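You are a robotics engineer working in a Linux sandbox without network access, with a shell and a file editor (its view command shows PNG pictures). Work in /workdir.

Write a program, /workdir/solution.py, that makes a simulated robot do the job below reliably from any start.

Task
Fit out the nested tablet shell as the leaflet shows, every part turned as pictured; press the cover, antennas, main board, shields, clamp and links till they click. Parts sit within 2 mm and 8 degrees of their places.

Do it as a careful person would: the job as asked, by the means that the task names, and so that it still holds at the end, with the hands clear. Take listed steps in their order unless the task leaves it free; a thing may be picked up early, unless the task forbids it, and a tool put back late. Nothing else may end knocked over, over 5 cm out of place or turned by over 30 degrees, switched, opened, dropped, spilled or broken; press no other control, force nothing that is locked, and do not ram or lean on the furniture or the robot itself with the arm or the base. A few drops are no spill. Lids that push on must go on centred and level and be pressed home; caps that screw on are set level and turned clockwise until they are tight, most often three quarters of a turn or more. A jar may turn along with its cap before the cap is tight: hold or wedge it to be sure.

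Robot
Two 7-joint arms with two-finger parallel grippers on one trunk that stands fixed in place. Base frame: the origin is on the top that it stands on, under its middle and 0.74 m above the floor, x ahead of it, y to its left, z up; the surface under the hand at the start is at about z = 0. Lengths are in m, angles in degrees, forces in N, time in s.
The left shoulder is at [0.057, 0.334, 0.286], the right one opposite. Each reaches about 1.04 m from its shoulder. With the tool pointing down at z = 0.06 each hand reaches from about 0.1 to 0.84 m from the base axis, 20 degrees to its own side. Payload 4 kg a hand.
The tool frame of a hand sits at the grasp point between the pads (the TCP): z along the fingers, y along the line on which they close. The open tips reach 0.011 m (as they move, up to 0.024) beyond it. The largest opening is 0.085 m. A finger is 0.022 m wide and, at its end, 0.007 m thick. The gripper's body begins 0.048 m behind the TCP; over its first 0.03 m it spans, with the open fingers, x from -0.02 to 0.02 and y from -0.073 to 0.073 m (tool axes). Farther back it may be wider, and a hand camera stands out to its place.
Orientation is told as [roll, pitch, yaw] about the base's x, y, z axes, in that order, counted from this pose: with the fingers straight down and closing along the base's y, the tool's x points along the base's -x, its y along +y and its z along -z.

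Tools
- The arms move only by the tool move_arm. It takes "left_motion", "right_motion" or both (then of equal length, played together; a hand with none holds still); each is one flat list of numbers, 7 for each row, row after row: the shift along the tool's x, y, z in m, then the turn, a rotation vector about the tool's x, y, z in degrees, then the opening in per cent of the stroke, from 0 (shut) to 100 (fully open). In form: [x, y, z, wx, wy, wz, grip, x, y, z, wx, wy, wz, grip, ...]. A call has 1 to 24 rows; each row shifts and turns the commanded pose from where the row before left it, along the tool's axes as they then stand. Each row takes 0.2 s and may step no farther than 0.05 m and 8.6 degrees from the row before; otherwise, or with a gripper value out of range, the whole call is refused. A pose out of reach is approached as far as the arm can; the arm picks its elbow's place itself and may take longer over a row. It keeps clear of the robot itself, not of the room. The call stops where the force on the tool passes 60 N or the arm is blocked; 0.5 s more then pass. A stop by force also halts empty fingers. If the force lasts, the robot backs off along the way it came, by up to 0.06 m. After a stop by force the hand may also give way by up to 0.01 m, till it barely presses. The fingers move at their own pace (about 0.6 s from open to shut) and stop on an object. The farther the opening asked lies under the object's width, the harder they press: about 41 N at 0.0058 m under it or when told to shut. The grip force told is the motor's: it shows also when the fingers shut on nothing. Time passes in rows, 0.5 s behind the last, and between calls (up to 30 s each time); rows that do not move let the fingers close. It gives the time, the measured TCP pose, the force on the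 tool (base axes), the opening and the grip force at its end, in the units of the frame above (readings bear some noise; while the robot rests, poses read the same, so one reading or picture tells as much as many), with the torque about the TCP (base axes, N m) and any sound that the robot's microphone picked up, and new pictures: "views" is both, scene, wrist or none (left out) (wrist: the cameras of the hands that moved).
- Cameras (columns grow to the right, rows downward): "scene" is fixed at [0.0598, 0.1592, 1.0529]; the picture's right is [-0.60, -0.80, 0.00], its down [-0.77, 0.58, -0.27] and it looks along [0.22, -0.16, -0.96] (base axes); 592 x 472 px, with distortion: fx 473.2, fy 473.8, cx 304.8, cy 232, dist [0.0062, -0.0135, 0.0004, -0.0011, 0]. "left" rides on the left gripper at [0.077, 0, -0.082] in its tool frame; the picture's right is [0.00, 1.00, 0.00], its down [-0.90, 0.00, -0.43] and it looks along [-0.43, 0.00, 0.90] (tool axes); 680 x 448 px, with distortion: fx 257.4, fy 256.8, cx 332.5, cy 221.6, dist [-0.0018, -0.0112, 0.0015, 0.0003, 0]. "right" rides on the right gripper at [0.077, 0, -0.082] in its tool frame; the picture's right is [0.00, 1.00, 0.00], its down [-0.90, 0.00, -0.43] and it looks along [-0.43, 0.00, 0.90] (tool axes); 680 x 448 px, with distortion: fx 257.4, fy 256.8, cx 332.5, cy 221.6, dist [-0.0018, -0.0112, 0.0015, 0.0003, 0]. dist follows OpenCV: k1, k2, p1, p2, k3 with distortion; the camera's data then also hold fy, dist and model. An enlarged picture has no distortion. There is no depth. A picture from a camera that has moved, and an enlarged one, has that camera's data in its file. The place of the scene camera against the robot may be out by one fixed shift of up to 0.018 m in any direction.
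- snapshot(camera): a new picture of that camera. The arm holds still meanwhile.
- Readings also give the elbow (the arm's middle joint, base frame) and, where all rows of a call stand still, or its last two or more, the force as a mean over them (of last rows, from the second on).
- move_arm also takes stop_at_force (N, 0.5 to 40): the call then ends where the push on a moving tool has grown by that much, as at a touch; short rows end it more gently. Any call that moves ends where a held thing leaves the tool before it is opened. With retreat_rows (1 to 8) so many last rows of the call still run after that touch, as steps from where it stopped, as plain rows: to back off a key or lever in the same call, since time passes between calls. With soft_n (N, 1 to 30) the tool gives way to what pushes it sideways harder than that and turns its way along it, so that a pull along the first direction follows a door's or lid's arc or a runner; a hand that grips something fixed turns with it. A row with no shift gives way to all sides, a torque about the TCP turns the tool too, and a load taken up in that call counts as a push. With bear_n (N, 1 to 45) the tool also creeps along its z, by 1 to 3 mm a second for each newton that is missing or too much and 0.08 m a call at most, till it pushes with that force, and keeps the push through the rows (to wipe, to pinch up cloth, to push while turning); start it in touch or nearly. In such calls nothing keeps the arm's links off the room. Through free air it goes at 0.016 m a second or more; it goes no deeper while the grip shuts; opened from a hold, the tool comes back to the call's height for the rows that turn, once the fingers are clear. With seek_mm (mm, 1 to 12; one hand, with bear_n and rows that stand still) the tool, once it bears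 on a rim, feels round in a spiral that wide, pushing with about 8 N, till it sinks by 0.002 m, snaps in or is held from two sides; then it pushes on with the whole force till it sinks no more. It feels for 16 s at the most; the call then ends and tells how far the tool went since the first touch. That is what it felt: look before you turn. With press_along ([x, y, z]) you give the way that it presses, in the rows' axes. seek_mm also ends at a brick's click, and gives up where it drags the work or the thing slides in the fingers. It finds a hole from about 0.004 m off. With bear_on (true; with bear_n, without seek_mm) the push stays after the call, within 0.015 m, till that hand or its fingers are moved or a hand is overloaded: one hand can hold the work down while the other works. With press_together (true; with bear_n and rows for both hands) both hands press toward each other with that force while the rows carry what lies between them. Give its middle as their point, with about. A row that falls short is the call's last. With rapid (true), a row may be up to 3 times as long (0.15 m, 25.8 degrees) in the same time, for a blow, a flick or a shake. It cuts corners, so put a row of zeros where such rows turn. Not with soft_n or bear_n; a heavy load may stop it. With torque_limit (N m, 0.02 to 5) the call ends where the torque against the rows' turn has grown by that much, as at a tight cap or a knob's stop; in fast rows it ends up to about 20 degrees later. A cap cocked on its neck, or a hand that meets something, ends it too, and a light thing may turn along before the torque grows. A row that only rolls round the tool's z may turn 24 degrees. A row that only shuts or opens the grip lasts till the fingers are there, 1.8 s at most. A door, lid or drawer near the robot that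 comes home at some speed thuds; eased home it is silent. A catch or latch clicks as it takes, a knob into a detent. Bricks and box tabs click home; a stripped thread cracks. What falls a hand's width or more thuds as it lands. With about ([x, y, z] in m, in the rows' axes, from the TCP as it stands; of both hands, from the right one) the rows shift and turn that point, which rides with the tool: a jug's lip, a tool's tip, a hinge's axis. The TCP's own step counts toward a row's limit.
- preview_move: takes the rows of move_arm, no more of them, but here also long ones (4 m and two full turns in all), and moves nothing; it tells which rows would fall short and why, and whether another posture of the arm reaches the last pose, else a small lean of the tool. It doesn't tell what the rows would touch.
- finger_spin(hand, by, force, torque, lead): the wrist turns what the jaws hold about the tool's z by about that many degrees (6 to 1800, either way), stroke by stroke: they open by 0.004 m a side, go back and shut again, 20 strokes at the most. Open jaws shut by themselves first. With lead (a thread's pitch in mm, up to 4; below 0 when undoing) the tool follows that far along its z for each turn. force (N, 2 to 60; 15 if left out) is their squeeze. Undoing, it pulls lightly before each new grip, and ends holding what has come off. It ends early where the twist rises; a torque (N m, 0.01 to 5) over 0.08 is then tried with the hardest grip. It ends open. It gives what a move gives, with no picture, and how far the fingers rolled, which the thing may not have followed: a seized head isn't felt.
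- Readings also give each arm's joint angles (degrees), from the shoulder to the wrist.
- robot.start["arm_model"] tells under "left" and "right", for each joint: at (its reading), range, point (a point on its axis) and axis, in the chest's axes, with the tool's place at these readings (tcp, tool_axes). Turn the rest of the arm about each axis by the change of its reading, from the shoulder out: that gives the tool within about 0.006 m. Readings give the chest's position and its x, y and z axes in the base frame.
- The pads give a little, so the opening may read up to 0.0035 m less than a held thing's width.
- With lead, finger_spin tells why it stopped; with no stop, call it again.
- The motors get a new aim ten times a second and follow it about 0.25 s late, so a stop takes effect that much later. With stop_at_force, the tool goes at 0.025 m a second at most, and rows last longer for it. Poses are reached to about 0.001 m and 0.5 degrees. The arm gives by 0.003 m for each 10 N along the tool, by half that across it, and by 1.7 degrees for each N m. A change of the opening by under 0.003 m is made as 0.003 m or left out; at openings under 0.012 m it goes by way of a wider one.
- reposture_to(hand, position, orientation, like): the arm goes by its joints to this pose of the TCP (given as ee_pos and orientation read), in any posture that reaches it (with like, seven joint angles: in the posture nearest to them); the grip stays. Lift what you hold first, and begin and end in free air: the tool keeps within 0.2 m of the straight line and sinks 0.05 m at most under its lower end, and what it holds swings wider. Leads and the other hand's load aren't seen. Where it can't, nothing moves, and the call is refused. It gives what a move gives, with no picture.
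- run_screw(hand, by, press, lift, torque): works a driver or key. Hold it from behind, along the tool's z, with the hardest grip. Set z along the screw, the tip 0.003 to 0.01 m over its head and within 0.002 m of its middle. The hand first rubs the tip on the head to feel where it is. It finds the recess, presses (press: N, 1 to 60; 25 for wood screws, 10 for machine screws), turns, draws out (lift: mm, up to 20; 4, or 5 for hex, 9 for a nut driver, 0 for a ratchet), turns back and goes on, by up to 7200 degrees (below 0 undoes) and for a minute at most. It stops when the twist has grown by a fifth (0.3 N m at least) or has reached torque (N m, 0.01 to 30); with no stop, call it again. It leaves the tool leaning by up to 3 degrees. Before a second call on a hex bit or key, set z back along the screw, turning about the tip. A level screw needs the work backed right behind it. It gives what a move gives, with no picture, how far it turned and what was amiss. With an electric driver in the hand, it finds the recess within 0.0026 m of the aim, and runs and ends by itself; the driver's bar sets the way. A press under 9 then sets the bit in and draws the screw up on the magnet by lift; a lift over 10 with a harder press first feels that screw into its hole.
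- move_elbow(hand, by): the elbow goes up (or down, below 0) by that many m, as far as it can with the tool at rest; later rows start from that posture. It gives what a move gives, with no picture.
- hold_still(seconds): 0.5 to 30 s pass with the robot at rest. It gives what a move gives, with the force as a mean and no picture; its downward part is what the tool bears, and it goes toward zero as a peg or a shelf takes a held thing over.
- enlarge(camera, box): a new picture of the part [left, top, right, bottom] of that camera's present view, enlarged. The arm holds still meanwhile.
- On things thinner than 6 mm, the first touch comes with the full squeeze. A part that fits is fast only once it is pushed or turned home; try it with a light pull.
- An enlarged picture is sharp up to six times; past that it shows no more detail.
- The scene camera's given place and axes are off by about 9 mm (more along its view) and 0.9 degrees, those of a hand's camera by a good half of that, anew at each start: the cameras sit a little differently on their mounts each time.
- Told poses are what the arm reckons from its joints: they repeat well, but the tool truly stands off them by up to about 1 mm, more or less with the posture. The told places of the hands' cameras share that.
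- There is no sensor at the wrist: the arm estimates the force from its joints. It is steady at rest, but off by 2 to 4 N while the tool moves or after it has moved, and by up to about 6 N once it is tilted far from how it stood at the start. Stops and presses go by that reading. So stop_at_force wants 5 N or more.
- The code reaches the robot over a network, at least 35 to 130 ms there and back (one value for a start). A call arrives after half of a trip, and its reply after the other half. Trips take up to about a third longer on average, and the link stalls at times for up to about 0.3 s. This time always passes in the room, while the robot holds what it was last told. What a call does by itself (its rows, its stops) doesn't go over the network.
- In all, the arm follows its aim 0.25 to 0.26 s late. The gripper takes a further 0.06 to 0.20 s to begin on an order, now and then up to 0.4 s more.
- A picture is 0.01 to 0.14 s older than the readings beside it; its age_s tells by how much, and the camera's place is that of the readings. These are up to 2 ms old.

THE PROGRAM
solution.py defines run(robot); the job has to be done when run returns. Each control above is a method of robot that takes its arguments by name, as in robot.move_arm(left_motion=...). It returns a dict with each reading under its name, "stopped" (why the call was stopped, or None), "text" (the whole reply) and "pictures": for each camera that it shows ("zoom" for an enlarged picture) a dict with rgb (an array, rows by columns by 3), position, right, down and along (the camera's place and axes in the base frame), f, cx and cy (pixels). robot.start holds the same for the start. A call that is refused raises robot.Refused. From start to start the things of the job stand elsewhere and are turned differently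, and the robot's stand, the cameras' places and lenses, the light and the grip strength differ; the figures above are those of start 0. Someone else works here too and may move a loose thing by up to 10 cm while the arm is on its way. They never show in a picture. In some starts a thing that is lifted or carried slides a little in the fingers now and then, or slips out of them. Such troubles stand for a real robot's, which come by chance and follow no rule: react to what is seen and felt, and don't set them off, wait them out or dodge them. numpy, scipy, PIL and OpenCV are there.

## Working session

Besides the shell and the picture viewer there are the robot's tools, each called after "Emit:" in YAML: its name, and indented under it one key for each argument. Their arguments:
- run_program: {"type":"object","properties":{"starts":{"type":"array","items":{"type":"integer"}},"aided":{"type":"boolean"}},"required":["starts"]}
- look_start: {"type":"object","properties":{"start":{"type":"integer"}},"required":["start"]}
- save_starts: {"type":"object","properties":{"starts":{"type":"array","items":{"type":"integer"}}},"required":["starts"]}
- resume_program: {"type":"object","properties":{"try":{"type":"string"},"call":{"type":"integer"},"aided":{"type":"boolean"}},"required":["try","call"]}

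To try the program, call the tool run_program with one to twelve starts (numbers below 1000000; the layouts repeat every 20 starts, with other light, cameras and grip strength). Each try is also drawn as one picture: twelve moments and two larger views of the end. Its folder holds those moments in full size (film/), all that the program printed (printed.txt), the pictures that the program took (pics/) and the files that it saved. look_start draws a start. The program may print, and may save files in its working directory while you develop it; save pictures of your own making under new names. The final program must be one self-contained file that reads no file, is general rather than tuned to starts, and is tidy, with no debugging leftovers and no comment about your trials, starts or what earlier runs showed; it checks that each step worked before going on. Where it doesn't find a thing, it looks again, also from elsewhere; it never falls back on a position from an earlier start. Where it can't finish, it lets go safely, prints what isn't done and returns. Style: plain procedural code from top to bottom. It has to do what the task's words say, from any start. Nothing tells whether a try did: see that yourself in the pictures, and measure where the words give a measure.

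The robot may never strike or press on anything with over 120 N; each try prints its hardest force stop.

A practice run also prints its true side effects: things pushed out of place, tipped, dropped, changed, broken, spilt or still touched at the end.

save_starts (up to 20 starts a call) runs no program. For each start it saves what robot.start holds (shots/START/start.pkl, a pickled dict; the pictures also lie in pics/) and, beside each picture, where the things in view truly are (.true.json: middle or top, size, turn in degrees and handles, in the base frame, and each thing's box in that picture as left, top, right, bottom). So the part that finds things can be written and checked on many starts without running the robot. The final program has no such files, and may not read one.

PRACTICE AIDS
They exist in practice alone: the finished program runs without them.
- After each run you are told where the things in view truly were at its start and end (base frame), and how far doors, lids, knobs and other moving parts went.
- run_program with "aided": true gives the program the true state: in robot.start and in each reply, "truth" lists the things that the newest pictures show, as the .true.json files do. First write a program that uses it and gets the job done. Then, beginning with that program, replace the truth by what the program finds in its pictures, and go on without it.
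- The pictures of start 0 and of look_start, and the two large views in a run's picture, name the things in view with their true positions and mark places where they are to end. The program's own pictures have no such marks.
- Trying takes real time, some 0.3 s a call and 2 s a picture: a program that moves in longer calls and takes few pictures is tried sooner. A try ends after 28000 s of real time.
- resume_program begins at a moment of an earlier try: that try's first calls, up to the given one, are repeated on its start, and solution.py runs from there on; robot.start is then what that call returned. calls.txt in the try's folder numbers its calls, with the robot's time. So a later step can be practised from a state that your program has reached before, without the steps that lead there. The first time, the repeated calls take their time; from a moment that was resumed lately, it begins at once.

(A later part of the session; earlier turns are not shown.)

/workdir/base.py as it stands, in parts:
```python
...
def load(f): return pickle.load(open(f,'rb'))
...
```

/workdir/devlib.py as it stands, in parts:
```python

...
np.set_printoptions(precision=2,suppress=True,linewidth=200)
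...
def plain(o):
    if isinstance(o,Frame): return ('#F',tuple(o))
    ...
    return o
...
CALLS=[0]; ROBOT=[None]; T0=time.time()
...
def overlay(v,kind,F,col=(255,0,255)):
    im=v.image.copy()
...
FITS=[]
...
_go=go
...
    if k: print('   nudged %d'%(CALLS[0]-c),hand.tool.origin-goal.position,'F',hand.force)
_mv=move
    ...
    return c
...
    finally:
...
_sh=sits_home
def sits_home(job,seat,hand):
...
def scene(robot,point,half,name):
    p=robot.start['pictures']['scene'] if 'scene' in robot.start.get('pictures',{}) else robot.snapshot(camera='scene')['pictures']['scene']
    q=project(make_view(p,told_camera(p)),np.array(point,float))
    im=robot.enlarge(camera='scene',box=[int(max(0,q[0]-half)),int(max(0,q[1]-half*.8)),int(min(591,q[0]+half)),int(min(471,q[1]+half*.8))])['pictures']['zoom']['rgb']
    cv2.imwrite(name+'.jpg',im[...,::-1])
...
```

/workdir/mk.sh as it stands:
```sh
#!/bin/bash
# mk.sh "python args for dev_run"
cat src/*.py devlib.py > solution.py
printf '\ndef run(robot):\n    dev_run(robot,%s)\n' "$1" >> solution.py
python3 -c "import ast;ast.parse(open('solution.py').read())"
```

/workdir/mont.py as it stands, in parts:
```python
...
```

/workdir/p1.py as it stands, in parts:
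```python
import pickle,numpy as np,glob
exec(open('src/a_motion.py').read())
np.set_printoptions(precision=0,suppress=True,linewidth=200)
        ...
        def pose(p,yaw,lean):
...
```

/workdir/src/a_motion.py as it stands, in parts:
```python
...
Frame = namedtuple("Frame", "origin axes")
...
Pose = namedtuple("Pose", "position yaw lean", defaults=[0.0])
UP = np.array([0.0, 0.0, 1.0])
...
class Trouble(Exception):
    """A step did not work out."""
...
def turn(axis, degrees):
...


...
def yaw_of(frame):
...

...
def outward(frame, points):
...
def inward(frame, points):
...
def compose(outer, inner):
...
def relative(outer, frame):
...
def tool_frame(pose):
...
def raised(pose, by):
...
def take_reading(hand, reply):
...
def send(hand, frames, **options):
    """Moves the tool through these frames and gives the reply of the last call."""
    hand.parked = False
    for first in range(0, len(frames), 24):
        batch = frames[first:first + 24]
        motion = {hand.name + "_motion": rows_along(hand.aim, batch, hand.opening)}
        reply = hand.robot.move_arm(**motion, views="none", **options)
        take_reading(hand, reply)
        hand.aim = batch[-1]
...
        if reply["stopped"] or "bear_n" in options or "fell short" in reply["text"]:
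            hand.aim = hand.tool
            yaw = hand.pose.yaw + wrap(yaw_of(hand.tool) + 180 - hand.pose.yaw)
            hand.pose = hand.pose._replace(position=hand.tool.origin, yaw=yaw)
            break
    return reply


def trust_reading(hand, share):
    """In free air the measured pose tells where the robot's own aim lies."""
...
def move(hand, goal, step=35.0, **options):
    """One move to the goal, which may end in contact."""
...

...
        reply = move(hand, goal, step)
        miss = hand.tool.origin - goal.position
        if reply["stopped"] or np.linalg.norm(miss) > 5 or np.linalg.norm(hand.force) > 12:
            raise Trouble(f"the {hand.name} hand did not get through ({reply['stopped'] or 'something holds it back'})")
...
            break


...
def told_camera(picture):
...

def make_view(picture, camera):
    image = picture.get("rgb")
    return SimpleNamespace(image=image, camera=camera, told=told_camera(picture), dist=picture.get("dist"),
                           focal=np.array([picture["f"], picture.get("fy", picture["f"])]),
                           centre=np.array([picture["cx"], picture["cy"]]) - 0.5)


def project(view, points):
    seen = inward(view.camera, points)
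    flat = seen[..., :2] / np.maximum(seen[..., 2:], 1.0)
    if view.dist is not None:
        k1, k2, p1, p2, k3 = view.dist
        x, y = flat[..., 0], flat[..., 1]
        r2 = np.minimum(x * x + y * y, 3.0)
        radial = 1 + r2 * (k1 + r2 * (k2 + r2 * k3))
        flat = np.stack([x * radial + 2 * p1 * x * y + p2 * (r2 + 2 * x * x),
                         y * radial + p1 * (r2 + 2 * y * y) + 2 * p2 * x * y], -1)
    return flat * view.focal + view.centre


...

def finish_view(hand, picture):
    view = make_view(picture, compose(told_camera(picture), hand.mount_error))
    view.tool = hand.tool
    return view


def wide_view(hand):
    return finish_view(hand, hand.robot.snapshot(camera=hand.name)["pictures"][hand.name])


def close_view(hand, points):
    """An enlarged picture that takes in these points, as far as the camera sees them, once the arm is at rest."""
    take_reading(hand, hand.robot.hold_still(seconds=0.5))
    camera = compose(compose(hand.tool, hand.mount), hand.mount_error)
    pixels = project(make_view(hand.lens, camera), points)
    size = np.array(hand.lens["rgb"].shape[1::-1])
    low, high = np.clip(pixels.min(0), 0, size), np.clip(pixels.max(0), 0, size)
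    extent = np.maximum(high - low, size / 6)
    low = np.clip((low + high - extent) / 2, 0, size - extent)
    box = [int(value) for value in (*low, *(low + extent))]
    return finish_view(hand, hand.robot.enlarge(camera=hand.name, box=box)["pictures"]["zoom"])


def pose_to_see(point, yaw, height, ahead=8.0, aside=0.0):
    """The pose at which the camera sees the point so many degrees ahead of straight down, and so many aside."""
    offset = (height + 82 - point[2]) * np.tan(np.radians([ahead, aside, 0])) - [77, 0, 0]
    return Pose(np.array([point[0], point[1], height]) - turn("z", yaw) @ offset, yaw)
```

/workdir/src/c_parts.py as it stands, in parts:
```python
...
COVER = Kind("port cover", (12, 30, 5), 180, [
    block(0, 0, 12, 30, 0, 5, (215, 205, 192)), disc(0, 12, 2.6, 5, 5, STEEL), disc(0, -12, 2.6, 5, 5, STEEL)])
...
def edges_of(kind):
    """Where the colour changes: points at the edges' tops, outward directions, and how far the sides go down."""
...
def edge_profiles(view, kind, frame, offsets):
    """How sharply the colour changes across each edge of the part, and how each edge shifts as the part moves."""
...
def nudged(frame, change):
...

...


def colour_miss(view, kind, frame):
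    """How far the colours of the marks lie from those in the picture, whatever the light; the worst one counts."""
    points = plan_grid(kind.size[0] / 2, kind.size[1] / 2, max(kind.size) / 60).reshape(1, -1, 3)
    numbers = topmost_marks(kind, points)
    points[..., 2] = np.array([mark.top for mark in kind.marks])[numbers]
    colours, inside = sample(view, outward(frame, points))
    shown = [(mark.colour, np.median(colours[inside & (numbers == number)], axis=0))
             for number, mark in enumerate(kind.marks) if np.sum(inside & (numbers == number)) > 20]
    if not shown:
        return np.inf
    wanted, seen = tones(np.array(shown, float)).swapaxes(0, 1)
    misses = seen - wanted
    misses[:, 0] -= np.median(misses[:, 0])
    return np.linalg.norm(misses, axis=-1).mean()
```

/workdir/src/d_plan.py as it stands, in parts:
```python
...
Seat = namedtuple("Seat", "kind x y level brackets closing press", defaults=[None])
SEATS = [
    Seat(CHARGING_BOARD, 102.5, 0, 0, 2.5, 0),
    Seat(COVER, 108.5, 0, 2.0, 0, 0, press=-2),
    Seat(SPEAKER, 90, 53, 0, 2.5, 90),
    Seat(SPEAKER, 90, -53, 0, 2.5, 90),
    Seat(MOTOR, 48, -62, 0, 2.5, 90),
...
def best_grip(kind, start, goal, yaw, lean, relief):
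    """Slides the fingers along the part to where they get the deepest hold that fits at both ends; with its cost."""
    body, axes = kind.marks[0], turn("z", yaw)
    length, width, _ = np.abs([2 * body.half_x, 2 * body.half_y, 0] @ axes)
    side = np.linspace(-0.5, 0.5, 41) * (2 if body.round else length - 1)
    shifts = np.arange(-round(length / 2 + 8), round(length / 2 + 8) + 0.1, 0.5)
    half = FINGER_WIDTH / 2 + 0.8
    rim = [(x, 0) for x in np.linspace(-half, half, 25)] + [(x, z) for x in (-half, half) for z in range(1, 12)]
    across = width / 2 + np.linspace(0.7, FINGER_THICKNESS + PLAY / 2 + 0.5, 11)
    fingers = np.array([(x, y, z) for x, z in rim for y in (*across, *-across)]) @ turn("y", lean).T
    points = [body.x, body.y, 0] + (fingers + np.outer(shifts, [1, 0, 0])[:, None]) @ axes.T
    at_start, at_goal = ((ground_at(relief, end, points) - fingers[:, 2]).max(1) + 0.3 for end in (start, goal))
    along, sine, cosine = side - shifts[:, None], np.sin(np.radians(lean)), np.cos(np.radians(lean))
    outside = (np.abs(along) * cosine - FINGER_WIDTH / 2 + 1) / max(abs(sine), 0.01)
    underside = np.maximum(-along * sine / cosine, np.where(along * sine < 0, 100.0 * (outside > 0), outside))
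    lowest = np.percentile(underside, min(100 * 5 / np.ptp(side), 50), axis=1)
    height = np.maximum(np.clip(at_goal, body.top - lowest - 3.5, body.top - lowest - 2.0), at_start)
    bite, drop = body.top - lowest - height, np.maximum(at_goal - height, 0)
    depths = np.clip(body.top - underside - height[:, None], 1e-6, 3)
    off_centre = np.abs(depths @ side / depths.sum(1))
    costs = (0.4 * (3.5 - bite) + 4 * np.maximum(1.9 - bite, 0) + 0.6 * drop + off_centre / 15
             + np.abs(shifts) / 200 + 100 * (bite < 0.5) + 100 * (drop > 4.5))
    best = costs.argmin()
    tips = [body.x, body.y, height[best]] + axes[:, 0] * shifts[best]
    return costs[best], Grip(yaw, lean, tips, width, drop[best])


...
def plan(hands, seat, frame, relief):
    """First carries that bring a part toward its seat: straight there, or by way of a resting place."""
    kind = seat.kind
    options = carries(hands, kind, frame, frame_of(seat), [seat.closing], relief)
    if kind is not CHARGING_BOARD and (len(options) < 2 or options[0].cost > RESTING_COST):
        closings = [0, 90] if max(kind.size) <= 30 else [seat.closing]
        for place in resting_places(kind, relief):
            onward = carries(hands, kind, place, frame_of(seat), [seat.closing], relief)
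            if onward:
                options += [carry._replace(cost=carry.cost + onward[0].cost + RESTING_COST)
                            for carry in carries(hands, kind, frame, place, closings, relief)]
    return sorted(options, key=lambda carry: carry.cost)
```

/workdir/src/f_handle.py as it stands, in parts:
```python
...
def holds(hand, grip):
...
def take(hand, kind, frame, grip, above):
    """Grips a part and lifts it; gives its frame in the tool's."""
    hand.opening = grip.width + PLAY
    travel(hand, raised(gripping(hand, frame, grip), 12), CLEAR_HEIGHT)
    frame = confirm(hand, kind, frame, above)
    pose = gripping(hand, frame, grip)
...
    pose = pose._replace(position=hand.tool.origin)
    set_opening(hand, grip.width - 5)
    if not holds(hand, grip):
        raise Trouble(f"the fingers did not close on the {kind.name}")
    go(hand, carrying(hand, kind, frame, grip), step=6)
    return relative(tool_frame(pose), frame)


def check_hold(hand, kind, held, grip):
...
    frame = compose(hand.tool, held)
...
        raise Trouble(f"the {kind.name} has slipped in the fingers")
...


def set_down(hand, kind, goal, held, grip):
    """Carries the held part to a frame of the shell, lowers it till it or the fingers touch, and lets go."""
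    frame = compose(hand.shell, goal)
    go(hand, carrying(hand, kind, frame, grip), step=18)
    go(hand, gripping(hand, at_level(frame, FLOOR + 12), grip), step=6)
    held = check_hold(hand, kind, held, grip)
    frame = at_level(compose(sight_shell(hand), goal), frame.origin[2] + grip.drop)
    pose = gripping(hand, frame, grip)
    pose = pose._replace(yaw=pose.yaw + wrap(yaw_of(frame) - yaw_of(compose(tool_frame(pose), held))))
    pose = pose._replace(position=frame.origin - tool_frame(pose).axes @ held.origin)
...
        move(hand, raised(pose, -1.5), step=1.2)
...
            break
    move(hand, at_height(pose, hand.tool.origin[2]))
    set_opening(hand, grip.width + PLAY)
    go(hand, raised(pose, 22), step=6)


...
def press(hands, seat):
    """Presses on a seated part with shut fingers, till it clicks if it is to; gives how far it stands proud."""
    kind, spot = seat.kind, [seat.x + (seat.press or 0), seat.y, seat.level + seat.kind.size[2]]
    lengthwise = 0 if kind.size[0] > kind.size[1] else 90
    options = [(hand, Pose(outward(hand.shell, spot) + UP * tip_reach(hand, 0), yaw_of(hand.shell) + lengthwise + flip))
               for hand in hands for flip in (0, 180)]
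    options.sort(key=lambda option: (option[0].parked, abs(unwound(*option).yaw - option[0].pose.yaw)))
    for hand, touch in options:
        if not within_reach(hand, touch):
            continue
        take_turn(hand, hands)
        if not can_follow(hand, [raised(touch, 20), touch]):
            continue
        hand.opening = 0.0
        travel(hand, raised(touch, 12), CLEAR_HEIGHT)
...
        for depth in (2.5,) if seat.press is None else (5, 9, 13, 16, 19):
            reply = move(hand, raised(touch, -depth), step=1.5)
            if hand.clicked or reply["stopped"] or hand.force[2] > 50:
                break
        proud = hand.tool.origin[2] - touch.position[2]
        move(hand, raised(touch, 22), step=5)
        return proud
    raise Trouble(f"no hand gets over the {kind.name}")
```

```bash
cd /workdir && cat runs/018_start15/log.txt
```

```text
right step 3 [ 0.3 -0.1 -0.3] [ 0.2 -0.3 -0.8] [0.4 0.3 0.1] [ 0.5  0.2 -0.2] [ 0.4  0.2 -0.1]
right step 3 [ 0.1  0.6 -0.5] [0.1 0.5 0. ] [0.3 0.5 0.1] [ 0.2  0.4 -0.2] [ 0.3  0.4 -0.1]
right step 1 [-0.2  0.4 -0.2] [-0.3  0.3 -0.6] [ 0.4 -0.1 -0.2] [ 0.2  0.  -0.5] [ 0.3  0.2 -0.6]
right step 1 [ 0.  -0.2 -0.7] [ 0.   0.  -0.3] [ 0.   0.3 -0.4] [ 0.2  0.  -0.6] [ 0.3  0.2 -0.8]
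rest [ 0.3  0.1 -0.8] [ 0.3  0.2 -0.8] [ 0.3  0.2 -0.8] [ 0.3  0.1 -0.8]
x [ 0.3  0.2 -0.8] [ 0.3  0.1 -0.8] [ 0.3  0.1 -0.8] [ 1.   0.5 -0.9] [ 1.1  0.4 -1. ] [ 1.1  0.5 -0.9] [ 1.1  0.5 -0.9] [ 0.2  0.4 -0.8] [ 0.2  0.4 -0.8] [ 0.2  0.4 -0.9]
y [ 0.2  0.4 -0.8] [ 0.2  0.4 -0.9] [ 0.2  0.4 -0.8] [-0.1  1.2 -1.1] [-0.1  1.2 -1.1] [-0.1  1.2 -1.1] [-0.1  1.2 -1.1] [-0.1  1.2 -1.1] [ 0.4 -0.1 -1.1] [ 0.4  0.  -1.1]
left step 3 [ 0.4 -0.6  0.3] [ 0.4 -0.1 -0.2] [0.  0.2 0. ] [-0.1  0.3 -0.1] [ 0.3 -0.2 -0.6]
left step 3 [ 0.   0.  -0.7] [-0.2  0.2 -0.9] [ 0.1 -0.2 -0.3] [ 0.1 -0.5 -1.1] [ 0.1  0.1 -1. ]
left step 1 [ 0.1 -0.3 -0.5] [-0.5  0.2 -1.1] [-0.3  0.  -0.9] [-0.3 -0.2 -1.2] [-0.3 -0.1 -1. ]
left step 1 [-0.1 -0.3 -1. ] [-0.1 -0.2 -1.6] [-0.5 -0.2 -2.1] [-0.5  0.  -2.2] [-0.5  0.1 -2.2]
rest [-0.5  0.  -2. ] [-0.5  0.  -2. ] [-0.5  0.  -2.1] [-0.4  0.  -2.1]
x [-0.5  0.  -2.1] [ 0.5  0.4 -1.9] [ 0.6  0.4 -2.1] [ 0.6  0.4 -2. ] [ 0.6  0.4 -2. ] [ 0.6  0.4 -2. ] [ 0.6  0.4 -2. ] [ 0.6  0.4 -2. ] [ 0.6  0.4 -2. ] [-0.6 -0.1 -2. ]
y [-0.5 -0.1 -1.9] [-0.5 -0.1 -1.9] [-0.5 -0.1 -1.9] [-0.5 -0.1 -1.9] [ 0.1  1.3 -2.2] [ 0.1  1.2 -2.1] [-0.4  0.  -2.2] [-0.1  0.5 -2.1] [ 0.   0.5 -2.1] [ 0.1 -0.4 -2.1]
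```

```bash
cd /workdir
python3 - <<'EOF'
s=open('src/a_motion.py').read()
s=s.replace('''hand.clicked |= "click" in reply["text"]''','''hand.clicked |= "snap" in reply["text"] or "click" in reply["text"]''')
s=s.replace('''def go(hand, goal, step=35.0, within=None):
    """Moves through free air and checks that the hand got there; with 'within' it is nudged that near."""
    for _ in range(9):''','''def go(hand, goal, step=35.0, across=5.0, upward=5.0):
    """Moves through free air and checks that the hand got there; it aims anew till it is within these bounds."""
    for _ in range(12):''')
s=s.replace('''        trust_reading(hand, 0.3)
        if not within or np.abs(miss).max() <= within:
            break''','''        trust_reading(hand, 0.4)
        if np.all(np.abs(miss) <= [across, across, upward]):
            break''')
open('src/a_motion.py','w').write(s)

s=open('src/d_plan.py').read()
s=s.replace("Seat(COVER, 108.5, 0, 3.0,","Seat(COVER, 108.5, 0, 2.0,")
open('src/d_plan.py','w').write(s)

s=open('src/f_handle.py').read()
s=s.replace("go(hand, pose, step=3, within=0.4)","go(hand, pose, step=3, across=0.8, upward=0.35)")
s=s.replace("go(hand, raised(touch, 4), step=4, within=0.6)","go(hand, raised(touch, 4), step=4, across=0.7, upward=0.5)")
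a=s.index("def check_hold"); b=s.index("def set_down")
s=s[:a]+'''def check_hold(hand, kind, held, grip):
    """How the part sits in the fingers, which keep it centred and square but may have let it slide along them."""
    frame = compose(hand.tool, held)
    view = view_of(hand, kind, frame, 6)
    along = turn("z", grip.yaw)[:, 0]
    shifts = np.arange(-5, 5.1, 0.25)
    supports = [edge_support(view, kind, nudged(frame, [*along * shift, 0, 0, 0])) for shift in shifts]
    best = np.argmax(supports - 0.1 * (np.abs(shifts) > 0.8))
    if not holds(hand, grip) or supports[best] < 0.25:
        raise Trouble(f"the {kind.name} has slipped in the fingers")
    return nudged(held, [*along * shifts[best] * (0.5 if abs(shifts[best]) < 0.8 else 1.0), 0, 0, 0])


'''+s[b:]
s=s.replace('''    go(hand, raised(pose, 4), step=3, within=0.25)
    move(hand, raised(pose, -1.5), step=1.2)
''','''    for _ in range(3):
        go(hand, raised(pose, 3.5), step=3, across=0.3, upward=0.8)
        move(hand, raised(pose, -1.5), step=1.2)
        miss = hand.tool.origin - pose.position
        if miss[2] < 0.7 or np.abs(miss[:2]).max() < 0.55:
            break
''')
open('src/f_handle.py','w').write(s)

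s=open('src/c_parts.py').read()
s=s.replace('''def colour_miss(''','''def edge_support(view, kind, frame):
    """How strongly the picture shows edges just where the part would have them."""
    offsets = np.linspace(-1.0, 1.0, 21)
    strength, _ = edge_profiles(view, kind, frame, offsets)
    worth = strength / (strength + 0.1) * np.exp(-0.5 * (offsets / 0.35) ** 2)
    return worth.max(1).sum() / max(len(worth), 1)


def colour_miss(''')
open('src/c_parts.py','w').write(s)

s=open('devlib.py').read()
s=s.replace("import pickle,time,os,traceback","import pickle,time,os,traceback,builtins\nLOG=open('log.txt','w',buffering=1)\ndef print(*a): builtins.print(*a,file=LOG)")
s=s.replace('''def go(hand,goal,step=35.0,within=None):
    c=CALLS[0]; _go(hand,goal,step,within)
    if within: print''','''def go(hand,goal,step=35.0,**k):
    c=CALLS[0]; _go(hand,goal,step,**k)
    if k: print''')
s=s.replace("_sh=sits_home",'''_ch=check_hold
def check_hold(hand,kind,held,grip):
    global view_of
    keep=[]; vo=view_of
    def view_of(*a): keep.append(vo(*a)); return keep[-1]
    try: r=_ch(hand,kind,held,grip)
    finally:
        view_of=vo; v=keep[0]; F=compose(hand.tool,held); n=len(FITS); FITS.append(('hold '+kind.name,plain(v),tuple(F),tuple(grip),0))
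        cv2.imwrite('fit%03d.jpg'%n,overlay(v,kind,F)[...,::-1])
    print('   hold#%d'%n,relative(held,r).origin[:2],'sup0 %.2f sup %.2f'%(edge_support(v,kind,F),edge_support(v,kind,compose(hand.tool,r))),'gap %.1f'%hand.gap); return r
_sh=sits_home''')
open('devlib.py','w').write(s)
EOF
./mk.sh "'017_start15/j01.pkl',11"
```

```text
(no output)
```

Emit:
resume_program:
  try: "017_start15"
  call: 113
  aided: true

```text
start 15: the program ran to its end; ended at 379 s after 199 calls; force stops 0; side effects: none; picture: runs/019_start15/film.png
truly, at the start (base frame, m): kitted charging board middle [0.401, -0.379, 0.015], turned 78.0 degrees; vibration motor middle [0.243, -0.216, 0.016], turned -102.0 degrees; headphone jack middle [0.229, -0.278, 0.016], turned 170.0 degrees; volume key block middle [0.259, -0.364, 0.016], turned -16.0 degrees; rear camera middle [0.273, 0.252, 0.016], turned -60.0 degrees; front camera middle [0.239, 0.329, 0.016], turned -74.0 degrees; battery cell middle [0.355, -0.235, 0.015], turned -100.0 degrees; speaker box middle [0.294, -0.196, 0.016], turned -99.0 degrees; battery cell middle [0.328, -0.356, 0.015], turned -104.0 degrees; speaker box middle [0.284, -0.255, 0.016], turned -10.0 degrees; port cover middle [0.268, -0.311, 0.015], turned -105.0 degrees; ribbon clamp middle [0.267, 0.383, 0.016], turned -70.0 degrees; main board middle [0.402, 0.299, 0.015], turned -64.0 degrees; large shield middle [0.398, 0.381, 0.012], turned 24.0 degrees; small shield middle [0.371, 0.443, 0.012], turned -69.0 degrees; antenna middle [0.324, 0.26, 0.016], turned -63.0 degrees
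truly, at the end (base frame, m): kitted charging board middle [0.32, -0.072, 0.015], turned 91.0 degrees; vibration motor middle [0.258, -0.018, 0.016], turned -103.0 degrees; headphone jack middle [0.229, -0.278, 0.016], turned 170.0 degrees; volume key block middle [0.259, -0.364, 0.016], turned -16.0 degrees; rear camera middle [0.273, 0.252, 0.016], turned -60.0 degrees; front camera middle [0.239, 0.329, 0.016], turned -74.0 degrees; battery cell middle [0.355, -0.235, 0.015], turned -100.0 degrees; speaker box middle [0.267, -0.059, 0.016], turned -90.0 degrees; battery cell middle [0.328, -0.356, 0.015], turned -104.0 degrees; speaker box middle [0.372, -0.059, 0.016], turned -90.0 degrees; port cover middle [0.32, -0.078, 0.018], turned -89.0 degrees; ribbon clamp middle [0.267, 0.383, 0.016], turned -70.0 degrees; main board middle [0.402, 0.299, 0.015], turned -64.0 degrees; large shield middle [0.398, 0.381, 0.012], turned 24.0 degrees; small shield middle [0.371, 0.443, 0.012], turned -69.0 degrees; antenna middle [0.324, 0.26, 0.016], turned -63.0 degrees
```

```bash
cd /workdir && cat $(ls -d runs/* | tail -1)/log.txt | cut -c1-170
```

```text
STATE j01.pkl after call 113 real 1s
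===== 1 port cover
   fit#0 sup 0.98 col 0.05 d [ 0.11 -2.54] -2.3 z 13.0
  carry 1.1 left [340.76 -51.49  -0.5 ] -15 -> [108.5   0.    2. ] 0 grip 0 0 [-5.   0.   1.5] drop 0.0
   fit#1 sup 0.86 col 0.09 d [-0.25 -0.19] 0.6 z 13.0
   nudged 1 [-0.36  0.28  0.2 ] F [-0.3  0.8  0.9]
   open 25.0 gap 30.0 sq 19.9 F [0.1 0.3 2.4]
   hold#2 [0.25 0.  ] sup0 0.46 sup 0.51 gap 30.0
   shell 6 [-0.26  0.04 -0.04] -0.01
   nudged 6 [-0.12 -0.26  0.7 ] F [ 1.6 -1.5  0.5]
   push [ 0.18 -0.36  3.5 ] F [-0.1  0.2  6.1]
   open 36.0 gap 36.0 sq 0.1 F [-0.3  0.8 -0.2]
   fit#3 sup 1.00 col 0.05 d [-0.83 -0.52] 0.7 z 15.5
   shell 4 [-0.28 -0.16 -0.21] -0.01
   nudged 3 [ 0.1   0.44 -0.4 ] F [0.6 0.6 1.2]
   push [ 0.4  -1.26  6.1 ] F [ 0.   1.9 12.2]
   ## 159 move_arm ['heard: snap']
   push [ 0.6  -1.06  8.9 ] F [ 0.4  4.4 18.2]
   proud -0.10
  HOME [-0.54 -0.37] 0.7
   TRUTH port cover [109.16   0.31] -89.0 tilt 0 [0.016, 0.021] {}
STATE j02.pkl after call 160 real 71s
===== 2 speaker
   fit#4 sup 1.00 col 0.05 d [-2.29 -0.92] 2.8 z 13.0
  carry 1.2 left [285.03 -36.11  -0.5 ] 80 -> [90. 53.  0.] 0 grip 90 0 [0.   0.   3.05] drop 0.0
   fit#5 sup 1.00 col 0.06 d [ 0.23 -0.24] 0.0 z 13.0
   nudged 2 [-0.39  0.09  0.02] F [ 0.   1.1 -0.2]
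   open 14.7 gap 20.0 sq 23.9 F [0.4 1.  0.3]
   hold#6 [-0.   -0.12] sup0 0.40 sup 0.42 gap 20.0
   shell 1 [0. 0. 0.] 0.00
   nudged 4 [-0.06  0.26  0.7 ] F [ 0.6 -0.1  0.6]
   push [-0.06 -0.64  1.5 ] F [0.6 0.  5.5]
   open 25.7 gap 26.0 sq 0.0 F [ 0.9 -0.4  0.9]
   fit#7 sup 1.00 col 0.06 d [-0.83 -0.52] -0.1 z 13.5
   shell 3 [-0.57 -0.28 -0.18] 0.01
   nudged 2 [-0.3   0.06 -0.1 ] F [-0.2  0.5  0.8]
   push [-0.2  -0.34  1.9 ] F [-0.4  1.5  4. ]
   proud -0.60
  HOME [-0.27 -0.23] -0.1
   TRUTH speaker box [227.18 -25.64] -99.0 tilt 0 [0.013, 0.019] {}
   TRUTH speaker box [90.14 52.3 ] -90.0 tilt 0 [0.014, 0.019] {}
STATE j03.pkl after call 202 real 117s
===== 3 speaker
   fit#8 sup 1.00 col 0.06 d [ 1.08 -2.14] -2.2 z 13.0
  carry 0.6 left [225.69 -25.83  -0.5 ] -9 -> [ 90. -53.   0.] 0 grip 270 0 [0.   0.   3.05] drop 0.0
   fit#9 sup 1.00 col 0.07 d [0.03 0.23] 0.1 z 13.0
   nudged 2 [ 0.28 -0.35  0.12] F [0.2 0.1 0.8]
   open 14.7 gap 20.0 sq 23.7 F [0.2 0.3 1. ]
   hold#10 [0.   0.38] sup0 0.47 sup 0.54 gap 20.0
   shell 2 [-0.39 -0.05 -0.12] -0.00
   nudged 1 [0.09 0.13 0.4 ] F [0.6 0.8 0.4]
   push [ 0.29 -0.37  1.6 ] F [-0.2  2.   5.5]
   open 25.7 gap 26.0 sq 0.0 F [0.3 1.3 0.5]
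   fit#11 sup 1.00 col 0.06 d [-0.54  0.33] -0.2 z 13.5
   shell 4 [-0.32  0.09 -0.07] -0.01
   nudged 1 [-0.1   0.21 -0.  ] F [ 0.2  0.6 -0.3]
   push [-0.4  -0.49  2.2 ] F [-0.4  0.1  4.1]
   proud -0.30
  HOME [-0.23  0.24] -0.2
   TRUTH speaker box [ 90.19 -52.7 ] -90.0 tilt 0 [0.014, 0.019] {}
   TRUTH speaker box [90.14 52.3 ] -90.0 tilt 0 [0.014, 0.019] {}
STATE j04.pkl after call 240 real 165s
===== 4 motor
   fit#12 sup 0.97 col 0.10 d [ 2.2  -0.05] -0.0 z 13.0
  carry 0.5 left [246.03 -77.09  -0.5 ] -0 -> [ 48. -62.   0.] 0 grip 270 0 [0.  3.5 2.8] drop 0.0
   fit#13 sup 0.99 col 0.14 d [-0.4   0.02] -0.0 z 13.0
   nudged 1 [ 0.15 -0.04  0.  ] F [0.1 0.7 1.1]
   open 7.0 gap 6.0 sq 0.0 F [0.1 0.9 4.8]
the fingers did not close on the motor; trying again
   fit#14 sup 0.84 col 0.11 d [ 1.6  -1.17] -0.0 z 5.0
  carry 0.5 left [248.34 -76.94  -8.5 ] -0 -> [ 48. -62.   0.] 0 grip 90 0 [0.  3.5 2.8] drop 0.0
   fit#15 sup 0.77 col 0.19 d [0.04 4.46] 0.0 z 5.0
   nudged 2 [-0.17  0.1  -0.11] F [0.9 0.3 0.4]
   open 7.0 gap 11.6 sq 19.3 F [0.8 0.7 0.7]
   hold#16 [0. 0.] sup0 0.65 sup 0.65 gap 11.6
   shell 6 [-0.33 -0.14  0.22] -0.02
   nudged 12 [ 0.69  0.28 -0.39] F [1.3 0.6 0.1]
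   push [-0.21 -0.42  2.21] F [1.4 1.4 4.7]
   open 18.0 gap 17.6 sq 0.1 F [1.4 0.6 0.6]
   fit#17 sup 0.99 col 0.10 d [-0.21 -0.43] -0.0 z 13.5
   shell 7 [-0.44 -0.29  0.09] 0.00
   nudged 1 [-0.32 -0.59  0.3 ] F [0.  0.6 0. ]
   push [-0.02 -0.49  4.9 ] F [ 0.1  2.9 12.2]
   proud 2.40
  NOT HOME [ 0.23 -0.14] -0.0
   TRUTH vibration motor [ 49.19 -61.72] -103.0 tilt 0 [0.014, 0.019] {}
FAILED
```

```bash
cd /workdir && python3 mont.py v/m.png 3 0.7 runs/019_start15/fit0{12,13,14,15,16,17}.jpg
```

```text
(no output)
```

View /workdir/v/m.png

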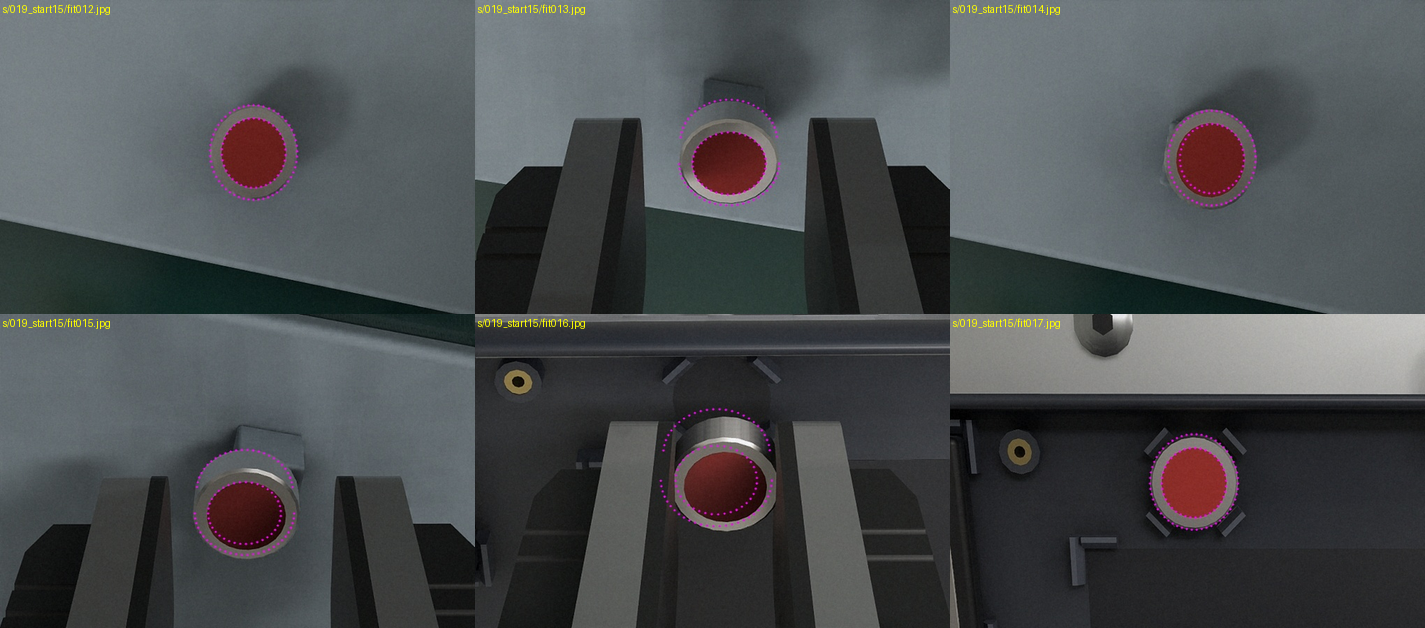

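```bash
cd /workdir && cat > ld.py <<'EOF'
import glob,pickle,sys,time
for f in sorted(glob.glob('src/*.py')): exec(open(f).read())
np.set_printoptions(precision=2,suppress=True,linewidth=200)
KINDS={s.kind.name:s.kind for s in SEATS}
def unplain(o):
    if isinstance(o,tuple) and len(o)==2 and isinstance(o[0],str) and o[0][0]=='#':
        return Frame(*o[1]) if o[0]=='#F' else Pose(*o[1]) if o[0]=='#P' else SimpleNamespace(**{k:unplain(v) for k,v in o[1].items()})
    return o
def fits(run): return [(n,unplain(v),g,F,s) for n,v,g,F,s in pickle.load(open(glob.glob('runs/%s*/fits.pkl'%run)[0],'rb'))]
def overlay(v,kind,F,col=(255,0,255)):
    im=v.image.copy()
    p,n,d=edges_of(kind); eye=inward(F,v.camera.origin)
    p=p-np.outer(d*(np.sum((eye-p)*n,-1)>0),UP)
    for q in project(v,outward(F,p)): cv2.circle(im,(int(round(q[0]*8)),int(round(q[1]*8))),8,col,-1,cv2.LINE_AA,3)
    return im
EOF
cat > h1.py <<'EOF'
exec(open('ld.py').read())
for i,(n,v,g,F,s) in enumerate(fits(sys.argv[1])):
    if not n.startswith('hold'): continue
    kind=KINDS[n[5:]]; G=Frame(*g)
    best=max((edge_support(v,kind,nudged(G,[x,y,0,0,0,0])),x,y) for x in np.arange(-1.5,1.6,.15) for y in np.arange(-1.5,1.6,.15))
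    H=nudged(G,[best[1],best[2],0,0,0,0])
    print(i,n,'%.2f'%best[0],'believed',inward(v.tool,G.origin),'seen',inward(v.tool,H.origin),'yaw %.1f'%yaw_of(v.tool))
EOF
python3 h1.py 019; grep -n "mount\|tip" runs/017_start15/printed.txt | head -3; python3 -c "
import pickle
d=pickle.load(open('runs/017_start15/j01.pkl','rb'))
for h in d['hands']: print(h[1]['name'],h[1]['tip_error'],h[1]['mount_error'][1][0])"
```

```text
2 hold port cover 0.57 believed [-5.18  0.41 24.8 ] seen [-5.63 -0.64 24.8 ] yaw 90.2
6 hold speaker 0.86 believed [ 0.03 -0.4  26.7 ] seen [ 1.08  0.8  26.7 ] yaw -179.9
10 hold speaker 0.86 believed [-0.33 -0.31 26.8 ] seen [ 0.42 -1.06 26.8 ] yaw -0.2
16 hold motor 0.86 believed [ 3.33 -0.09 26.49] seen [ 2.58  0.96 26.49] yaw 179.7
left -0.19999999999999574 [-0.0590769   5.59628574  8.4765482 ]
right 0.20000000000000284 [ 0.85317636  5.68143394 -4.81111051]
```

```bash
cd /workdir && cat > h2.py <<'EOF'
exec(open('ld.py').read())
ref=None
for i,(n,v,g,F,s) in enumerate(fits(sys.argv[1])):
    m=relative(v.tool,v.told); ref=ref or m
    print(i,n,m.origin,Rotation.from_matrix(relative(ref,m).axes).as_rotvec(degrees=True),'tool tilt',Rotation.from_matrix(v.tool.axes@np.diag([-1,1,-1])).as_euler('xyz',degrees=True), 'f',v.focal[0].round(1),v.centre)
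EOF
python3 h2.py 019
```

```text
0 port cover [ 77.01  -0.94 -81.21] [0. 0. 0.] tool tilt [   0.1   -0.3 -147.6] f 765.8 [351.5 557.7]
1 port cover [ 77.92  -0.4  -81.33] [-0.1   0.05 -0.02] tool tilt [   0.2    0.2 -104.9] f 1539.1 [363.4   3.2]
2 hold port cover [ 77.96  -0.33 -81.14] [-0.07  0.08 -0.01] tool tilt [ -0.   -0.1 -89.8] f 1541.1 [363.7 -87.2]
3 port cover [ 77.56  -0.27 -80.94] [-0.05  0.02 -0.05] tool tilt [  0.1  -0.1 -90.3] f 1313.5 [362.7 763.8]
4 speaker [ 76.28   0.41 -81.3 ] [-0.07 -0.04 -0.12] tool tilt [ 0.  -0.3 77.5] f 907.1 [362.5 606.1]
5 speaker [ 76.27   0.46 -81.24] [-0.03 -0.04 -0.02] tool tilt [-0.1  0.2 80.3] f 1443.1 [367.4  81.6]
6 hold speaker [ 77.38   1.03 -81.43] [-0.11 -0.07 -0.06] tool tilt [0.  0.2 0.1] f 1479.6 [374.   3.]
7 speaker [ 77.07   1.08 -81.4 ] [-0.1  -0.04 -0.01] tool tilt [ 0.1 -0.3  0.1] f 906.4 [357.4 612.9]
8 speaker [ 76.53  -0.99 -81.3 ] [ 0.02  0.07 -0.04] tool tilt [ -0.1   0.3 173.4] f 914.6 [361.1 611.1]
9 speaker [ 76.32  -0.91 -81.2 ] [-0.01  0.01 -0.01] tool tilt [  0.1   0.  171.3] f 1443.1 [367.4  81.6]
10 hold speaker [ 76.7   -1.01 -80.9 ] [ 0.    0.02 -0.07] tool tilt [ -0.1  -0.  179.8] f 1497.5 [374.5  -8.5]
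11 speaker [ 76.91  -0.94 -81.4 ] [-0.01  0.07 -0.05] tool tilt [  -0.1    0.  -179.7] f 899.7 [350.1 608.4]
12 motor [ 76.41  -0.68 -81.47] [ 0.03 -0.01  0.01] tool tilt [  0.2  -0.2 179.8] f 1242.9 [366.3 742.3]
13 motor [ 76.55  -0.85 -81.24] [ 0.01  0.04 -0.03] tool tilt [  0.2  -0.1 179.6] f 1549.4 [369.5  34.8]
14 motor [ 76.78  -1.02 -81.33] [-0.06  0.06 -0.01] tool tilt [ -0.2   0.2 179.6] f 1315.0 [355.1 769.5]
15 motor [ 77.35   0.58 -81.17] [-0.15  0.02 -0.07] tool tilt [-0.2  0.1 -0.4] f 1535.3 [372.3  99.2]
16 hold motor [ 77.06   0.98 -81.43] [-0.1  -0.04 -0.1 ] tool tilt [ 0.2 -0.1 -0.3] f 1539.1 [369.2  21.1]
17 motor [ 77.2    1.07 -81.3 ] [-0.11 -0.06 -0.1 ] tool tilt [ 0.   0.  -0.1] f 1257.0 [369.2 745.6]
```

```bash
cd /workdir
python3 - <<'EOF'
s=open('src/a_motion.py').read()
a=s.index("def make_view"); b=s.index("def project")
s=s[:a]+'''def make_view(hand, picture):
    """A picture with its camera's frame; the camera's place is reckoned from the TCP, on which it rides."""
    axes = told_camera(picture).axes
    told = Frame(hand.tool.origin + axes @ hand.mount.axes.T @ hand.mount.origin, axes)
    return SimpleNamespace(image=picture["rgb"], told=told, camera=compose(told, hand.mount_error), tool=hand.tool,
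                           focal=np.array([picture["f"], picture.get("fy", picture["f"])]), dist=picture.get("dist"),
                           centre=np.array([picture["cx"], picture["cy"]]) - 0.5)


'''+s[b:]
a=s.index("def finish_view"); b=s.index("def pose_to_see")
s=s[:a]+'''def wide_view(hand):
    return make_view(hand, hand.robot.snapshot(camera=hand.name)["pictures"][hand.name])


def close_view(hand, points):
    """An enlarged picture that takes in these points, as far as the camera sees them, once the arm is at rest."""
    take_reading(hand, hand.robot.hold_still(seconds=0.5))
    whole = make_view(hand, hand.lens)
    whole.camera = compose(compose(hand.tool, hand.mount), hand.mount_error)
    pixels = project(whole, points)
    size = np.array(whole.image.shape[1::-1])
    low, high = np.clip(pixels.min(0), 0, size), np.clip(pixels.max(0), 0, size)
    extent = np.maximum(high - low, size / 6)
    low = np.clip((low + high - extent) / 2, 0, size - extent)
    box = [int(value) for value in (*low, *(low + extent))]
    return make_view(hand, hand.robot.enlarge(camera=hand.name, box=box)["pictures"]["zoom"])


'''+s[b:]
open('src/a_motion.py','w').write(s)

s=open('src/d_plan.py').read()
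s=s.replace('''    length, width, _ = np.abs([2 * body.half_x, 2 * body.half_y, 0] @ axes)
''','''    length, width = abs([2 * body.half_x, 2 * body.half_y, 0] @ axes[:, 0]), abs(kind.size @ axes[:, 1])
    middle = axes[:, 0] * ([body.x, body.y, 0] @ axes[:, 0])
    needed = min(2.8, body.top + 1)
''')
s=s.replace("points = [body.x, body.y, 0] + (fingers","points = middle + (fingers")
s=s.replace("body.top - lowest - 3.5, body.top - lowest - 2.0), at_start)","body.top - lowest - 3.8, body.top - lowest - needed), at_start)")
s=s.replace("costs = (0.4 * (3.5 - bite) + 4 * np.maximum(1.9 - bite, 0)","costs = (0.4 * (3.8 - bite) + 3 * np.maximum(needed - bite, 0)")
s=s.replace("tips = [body.x, body.y, height[best]] + axes[:, 0] * shifts[best]","tips = middle + axes[:, 0] * shifts[best] + UP * height[best]")
open('src/d_plan.py','w').write(s)

s=open('src/f_handle.py').read()
s=s.replace("across=0.8, upward=0.35","across=0.45, upward=0.4")
s=s.replace('''    return relative(tool_frame(pose), frame)
''','''    held = relative(tool_frame(pose), frame)
    return held._replace(origin=held.origin * [1, 0, 1])
''')
s=s.replace('''    kind, spot = seat.kind, [seat.x + (seat.press or 0), seat.y, seat.level + seat.kind.size[2]]
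    lengthwise = 0 if kind.size[0] > kind.size[1] else 90
''','''    kind = seat.kind
    lengthwise = 0 if kind.size[0] >= kind.size[1] else 90
    spot = [seat.x + (seat.press or 0), np.clip(seat.y, -61, 61), seat.level + kind.size[2]]
''')
open('src/f_handle.py','w').write(s)
s=open('devlib.py').read()
s=s.replace("q=project(make_view(p,told_camera(p)),np.array(point,float))","q=project(SimpleNamespace(camera=told_camera(p),dist=None,focal=p['f'],centre=np.array([p['cx'],p['cy']])),np.array(point,float))")
open('devlib.py','w').write(s)
EOF
python3 p2.py v 15; ./mk.sh "None,19"
```

```text
chg 3.4 R  0 0 [ 0.  0. -1.] w 44.0 drop 3.8 0.2s
cover 1.1 L  0 0 [-5.   0.   1.2] w 30.0 drop 0.0 0.1s
spk1 0.8 L  90 0 [0.  0.  2.4] w 19.999999999999993 drop 0.6 0.2s
spk2 1.4 L  90 5 [-0.  -2.   2.5] w 19.999999999999993 drop 0.0 0.2s
motor 0.8 L  270 0 [0.  3.5 2.2] w 11.999999999999996 drop 0.6 0.1s
jack 1.0 L  270 0 [-0.  -4.5  2.8] w 13.999999999999996 drop 0.0 0.1s
keys 2.8 L  270 -5 [-0.  -8.7  3.2] w 23.999999999999996 drop 0.0 0.1s
frontcam 2.3 R  90 0 [0.  0.5 1.7] w 11.999999999999996 drop 1.1 0.1s
rearcam 0.7 R  90 0 [-0.  -0.5  2.7] w 13.999999999999996 drop 0.1 0.1s
ant1 0.9 L  90 0 [-0.  -0.5  2.2] w 25.999999999999996 drop 0.6 0.1s
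ant2 2.1 L  270 -5 [0.  0.5 2.3] w 25.999999999999996 drop 1.2 0.1s
main 2.2 L  90 0 [ 0.  0. -1.] w 49.99999999999998 drop 2.3 0.4s
lsh 1.2 L  0 0 [6.  0.  0.2] w 26.0 drop 0.1 0.2s
ssh 0.9 L  180 0 [ 6.  -0.   0.2] w 18.000000000000004 drop 0.1 0.1s
clamp 3.3 R  0 10 [-9.5  0.   3.7] w 24.0 drop 0.0 0.1s
cell1 0.1 R  0 0 [0.  0.  0.3] w 44.0 drop 0.0 0.4s
cell2 0.1 R  0 0 [0.  0.  0.3] w 44.0 drop 0.0 0.4s
link1 0.6 L  0 0 [0.  0.  1.2] w 12.0 drop 0.1 0.2s
link2 0.6 L  180 0 [0.  0.  1.2] w 12.000000000000005 drop 0.1 0.2s
15 
```

Emit:
run_program:
  starts: [15]
  aided: true

```text
start 15: the program ran to its end; ended at 940 s after 727 calls; force stops 0; side effects: none; picture: runs/020_start15/film.png
truly, at the start (base frame, m): kitted charging board middle [0.401, -0.379, 0.015], turned 78.0 degrees; vibration motor middle [0.243, -0.216, 0.016], turned -102.0 degrees; headphone jack middle [0.229, -0.278, 0.016], turned 170.0 degrees; volume key block middle [0.259, -0.364, 0.016], turned -16.0 degrees; rear camera middle [0.273, 0.252, 0.016], turned -60.0 degrees; front camera middle [0.239, 0.329, 0.016], turned -74.0 degrees; battery cell middle [0.355, -0.235, 0.015], turned -100.0 degrees; speaker box middle [0.294, -0.196, 0.016], turned -99.0 degrees; battery cell middle [0.328, -0.356, 0.015], turned -104.0 degrees; speaker box middle [0.284, -0.255, 0.016], turned -10.0 degrees; port cover middle [0.268, -0.311, 0.015], turned -105.0 degrees; ribbon clamp middle [0.267, 0.383, 0.016], turned -70.0 degrees; main board middle [0.402, 0.299, 0.015], turned -64.0 degrees; large shield middle [0.398, 0.381, 0.012], turned 24.0 degrees; small shield middle [0.371, 0.443, 0.012], turned -69.0 degrees; antenna middle [0.324, 0.26,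 0.016], turned -63.0 degrees
truly, at the end (base frame, m): kitted charging board middle [0.32, -0.072, 0.015], turned 91.0 degrees; vibration motor middle [0.258, -0.018, 0.016], turned -104.0 degrees; headphone jack middle [0.383, -0.018, 0.016], turned -88.0 degrees; volume key block middle [0.383, 0.046, 0.016], turned -89.0 degrees; rear camera middle [0.379, 0.126, 0.017], turned -89.0 degrees; front camera middle [0.262, 0.126, 0.017], turned -90.0 degrees; battery cell middle [0.355, -0.235, 0.015], turned -100.0 degrees; speaker box middle [0.267, -0.06, 0.016], turned -90.0 degrees; battery cell middle [0.328, -0.356, 0.015], turned -104.0 degrees; speaker box middle [0.373, -0.06, 0.016], turned -90.0 degrees; port cover middle [0.32, -0.078, 0.018], turned -90.0 degrees; ribbon clamp middle [0.267, 0.383, 0.016], turned -70.0 degrees; main board middle [0.32, 0.103, 0.017], turned -90.0 degrees; large shield middle [0.344, 0.106, 0.019], turned 90.0 degrees; small shield middle [0.298, 0.106, 0.019], turned -91.0 degrees; antenna middle [0.379, 0.092, 0.016], turned -90.0 degrees
```

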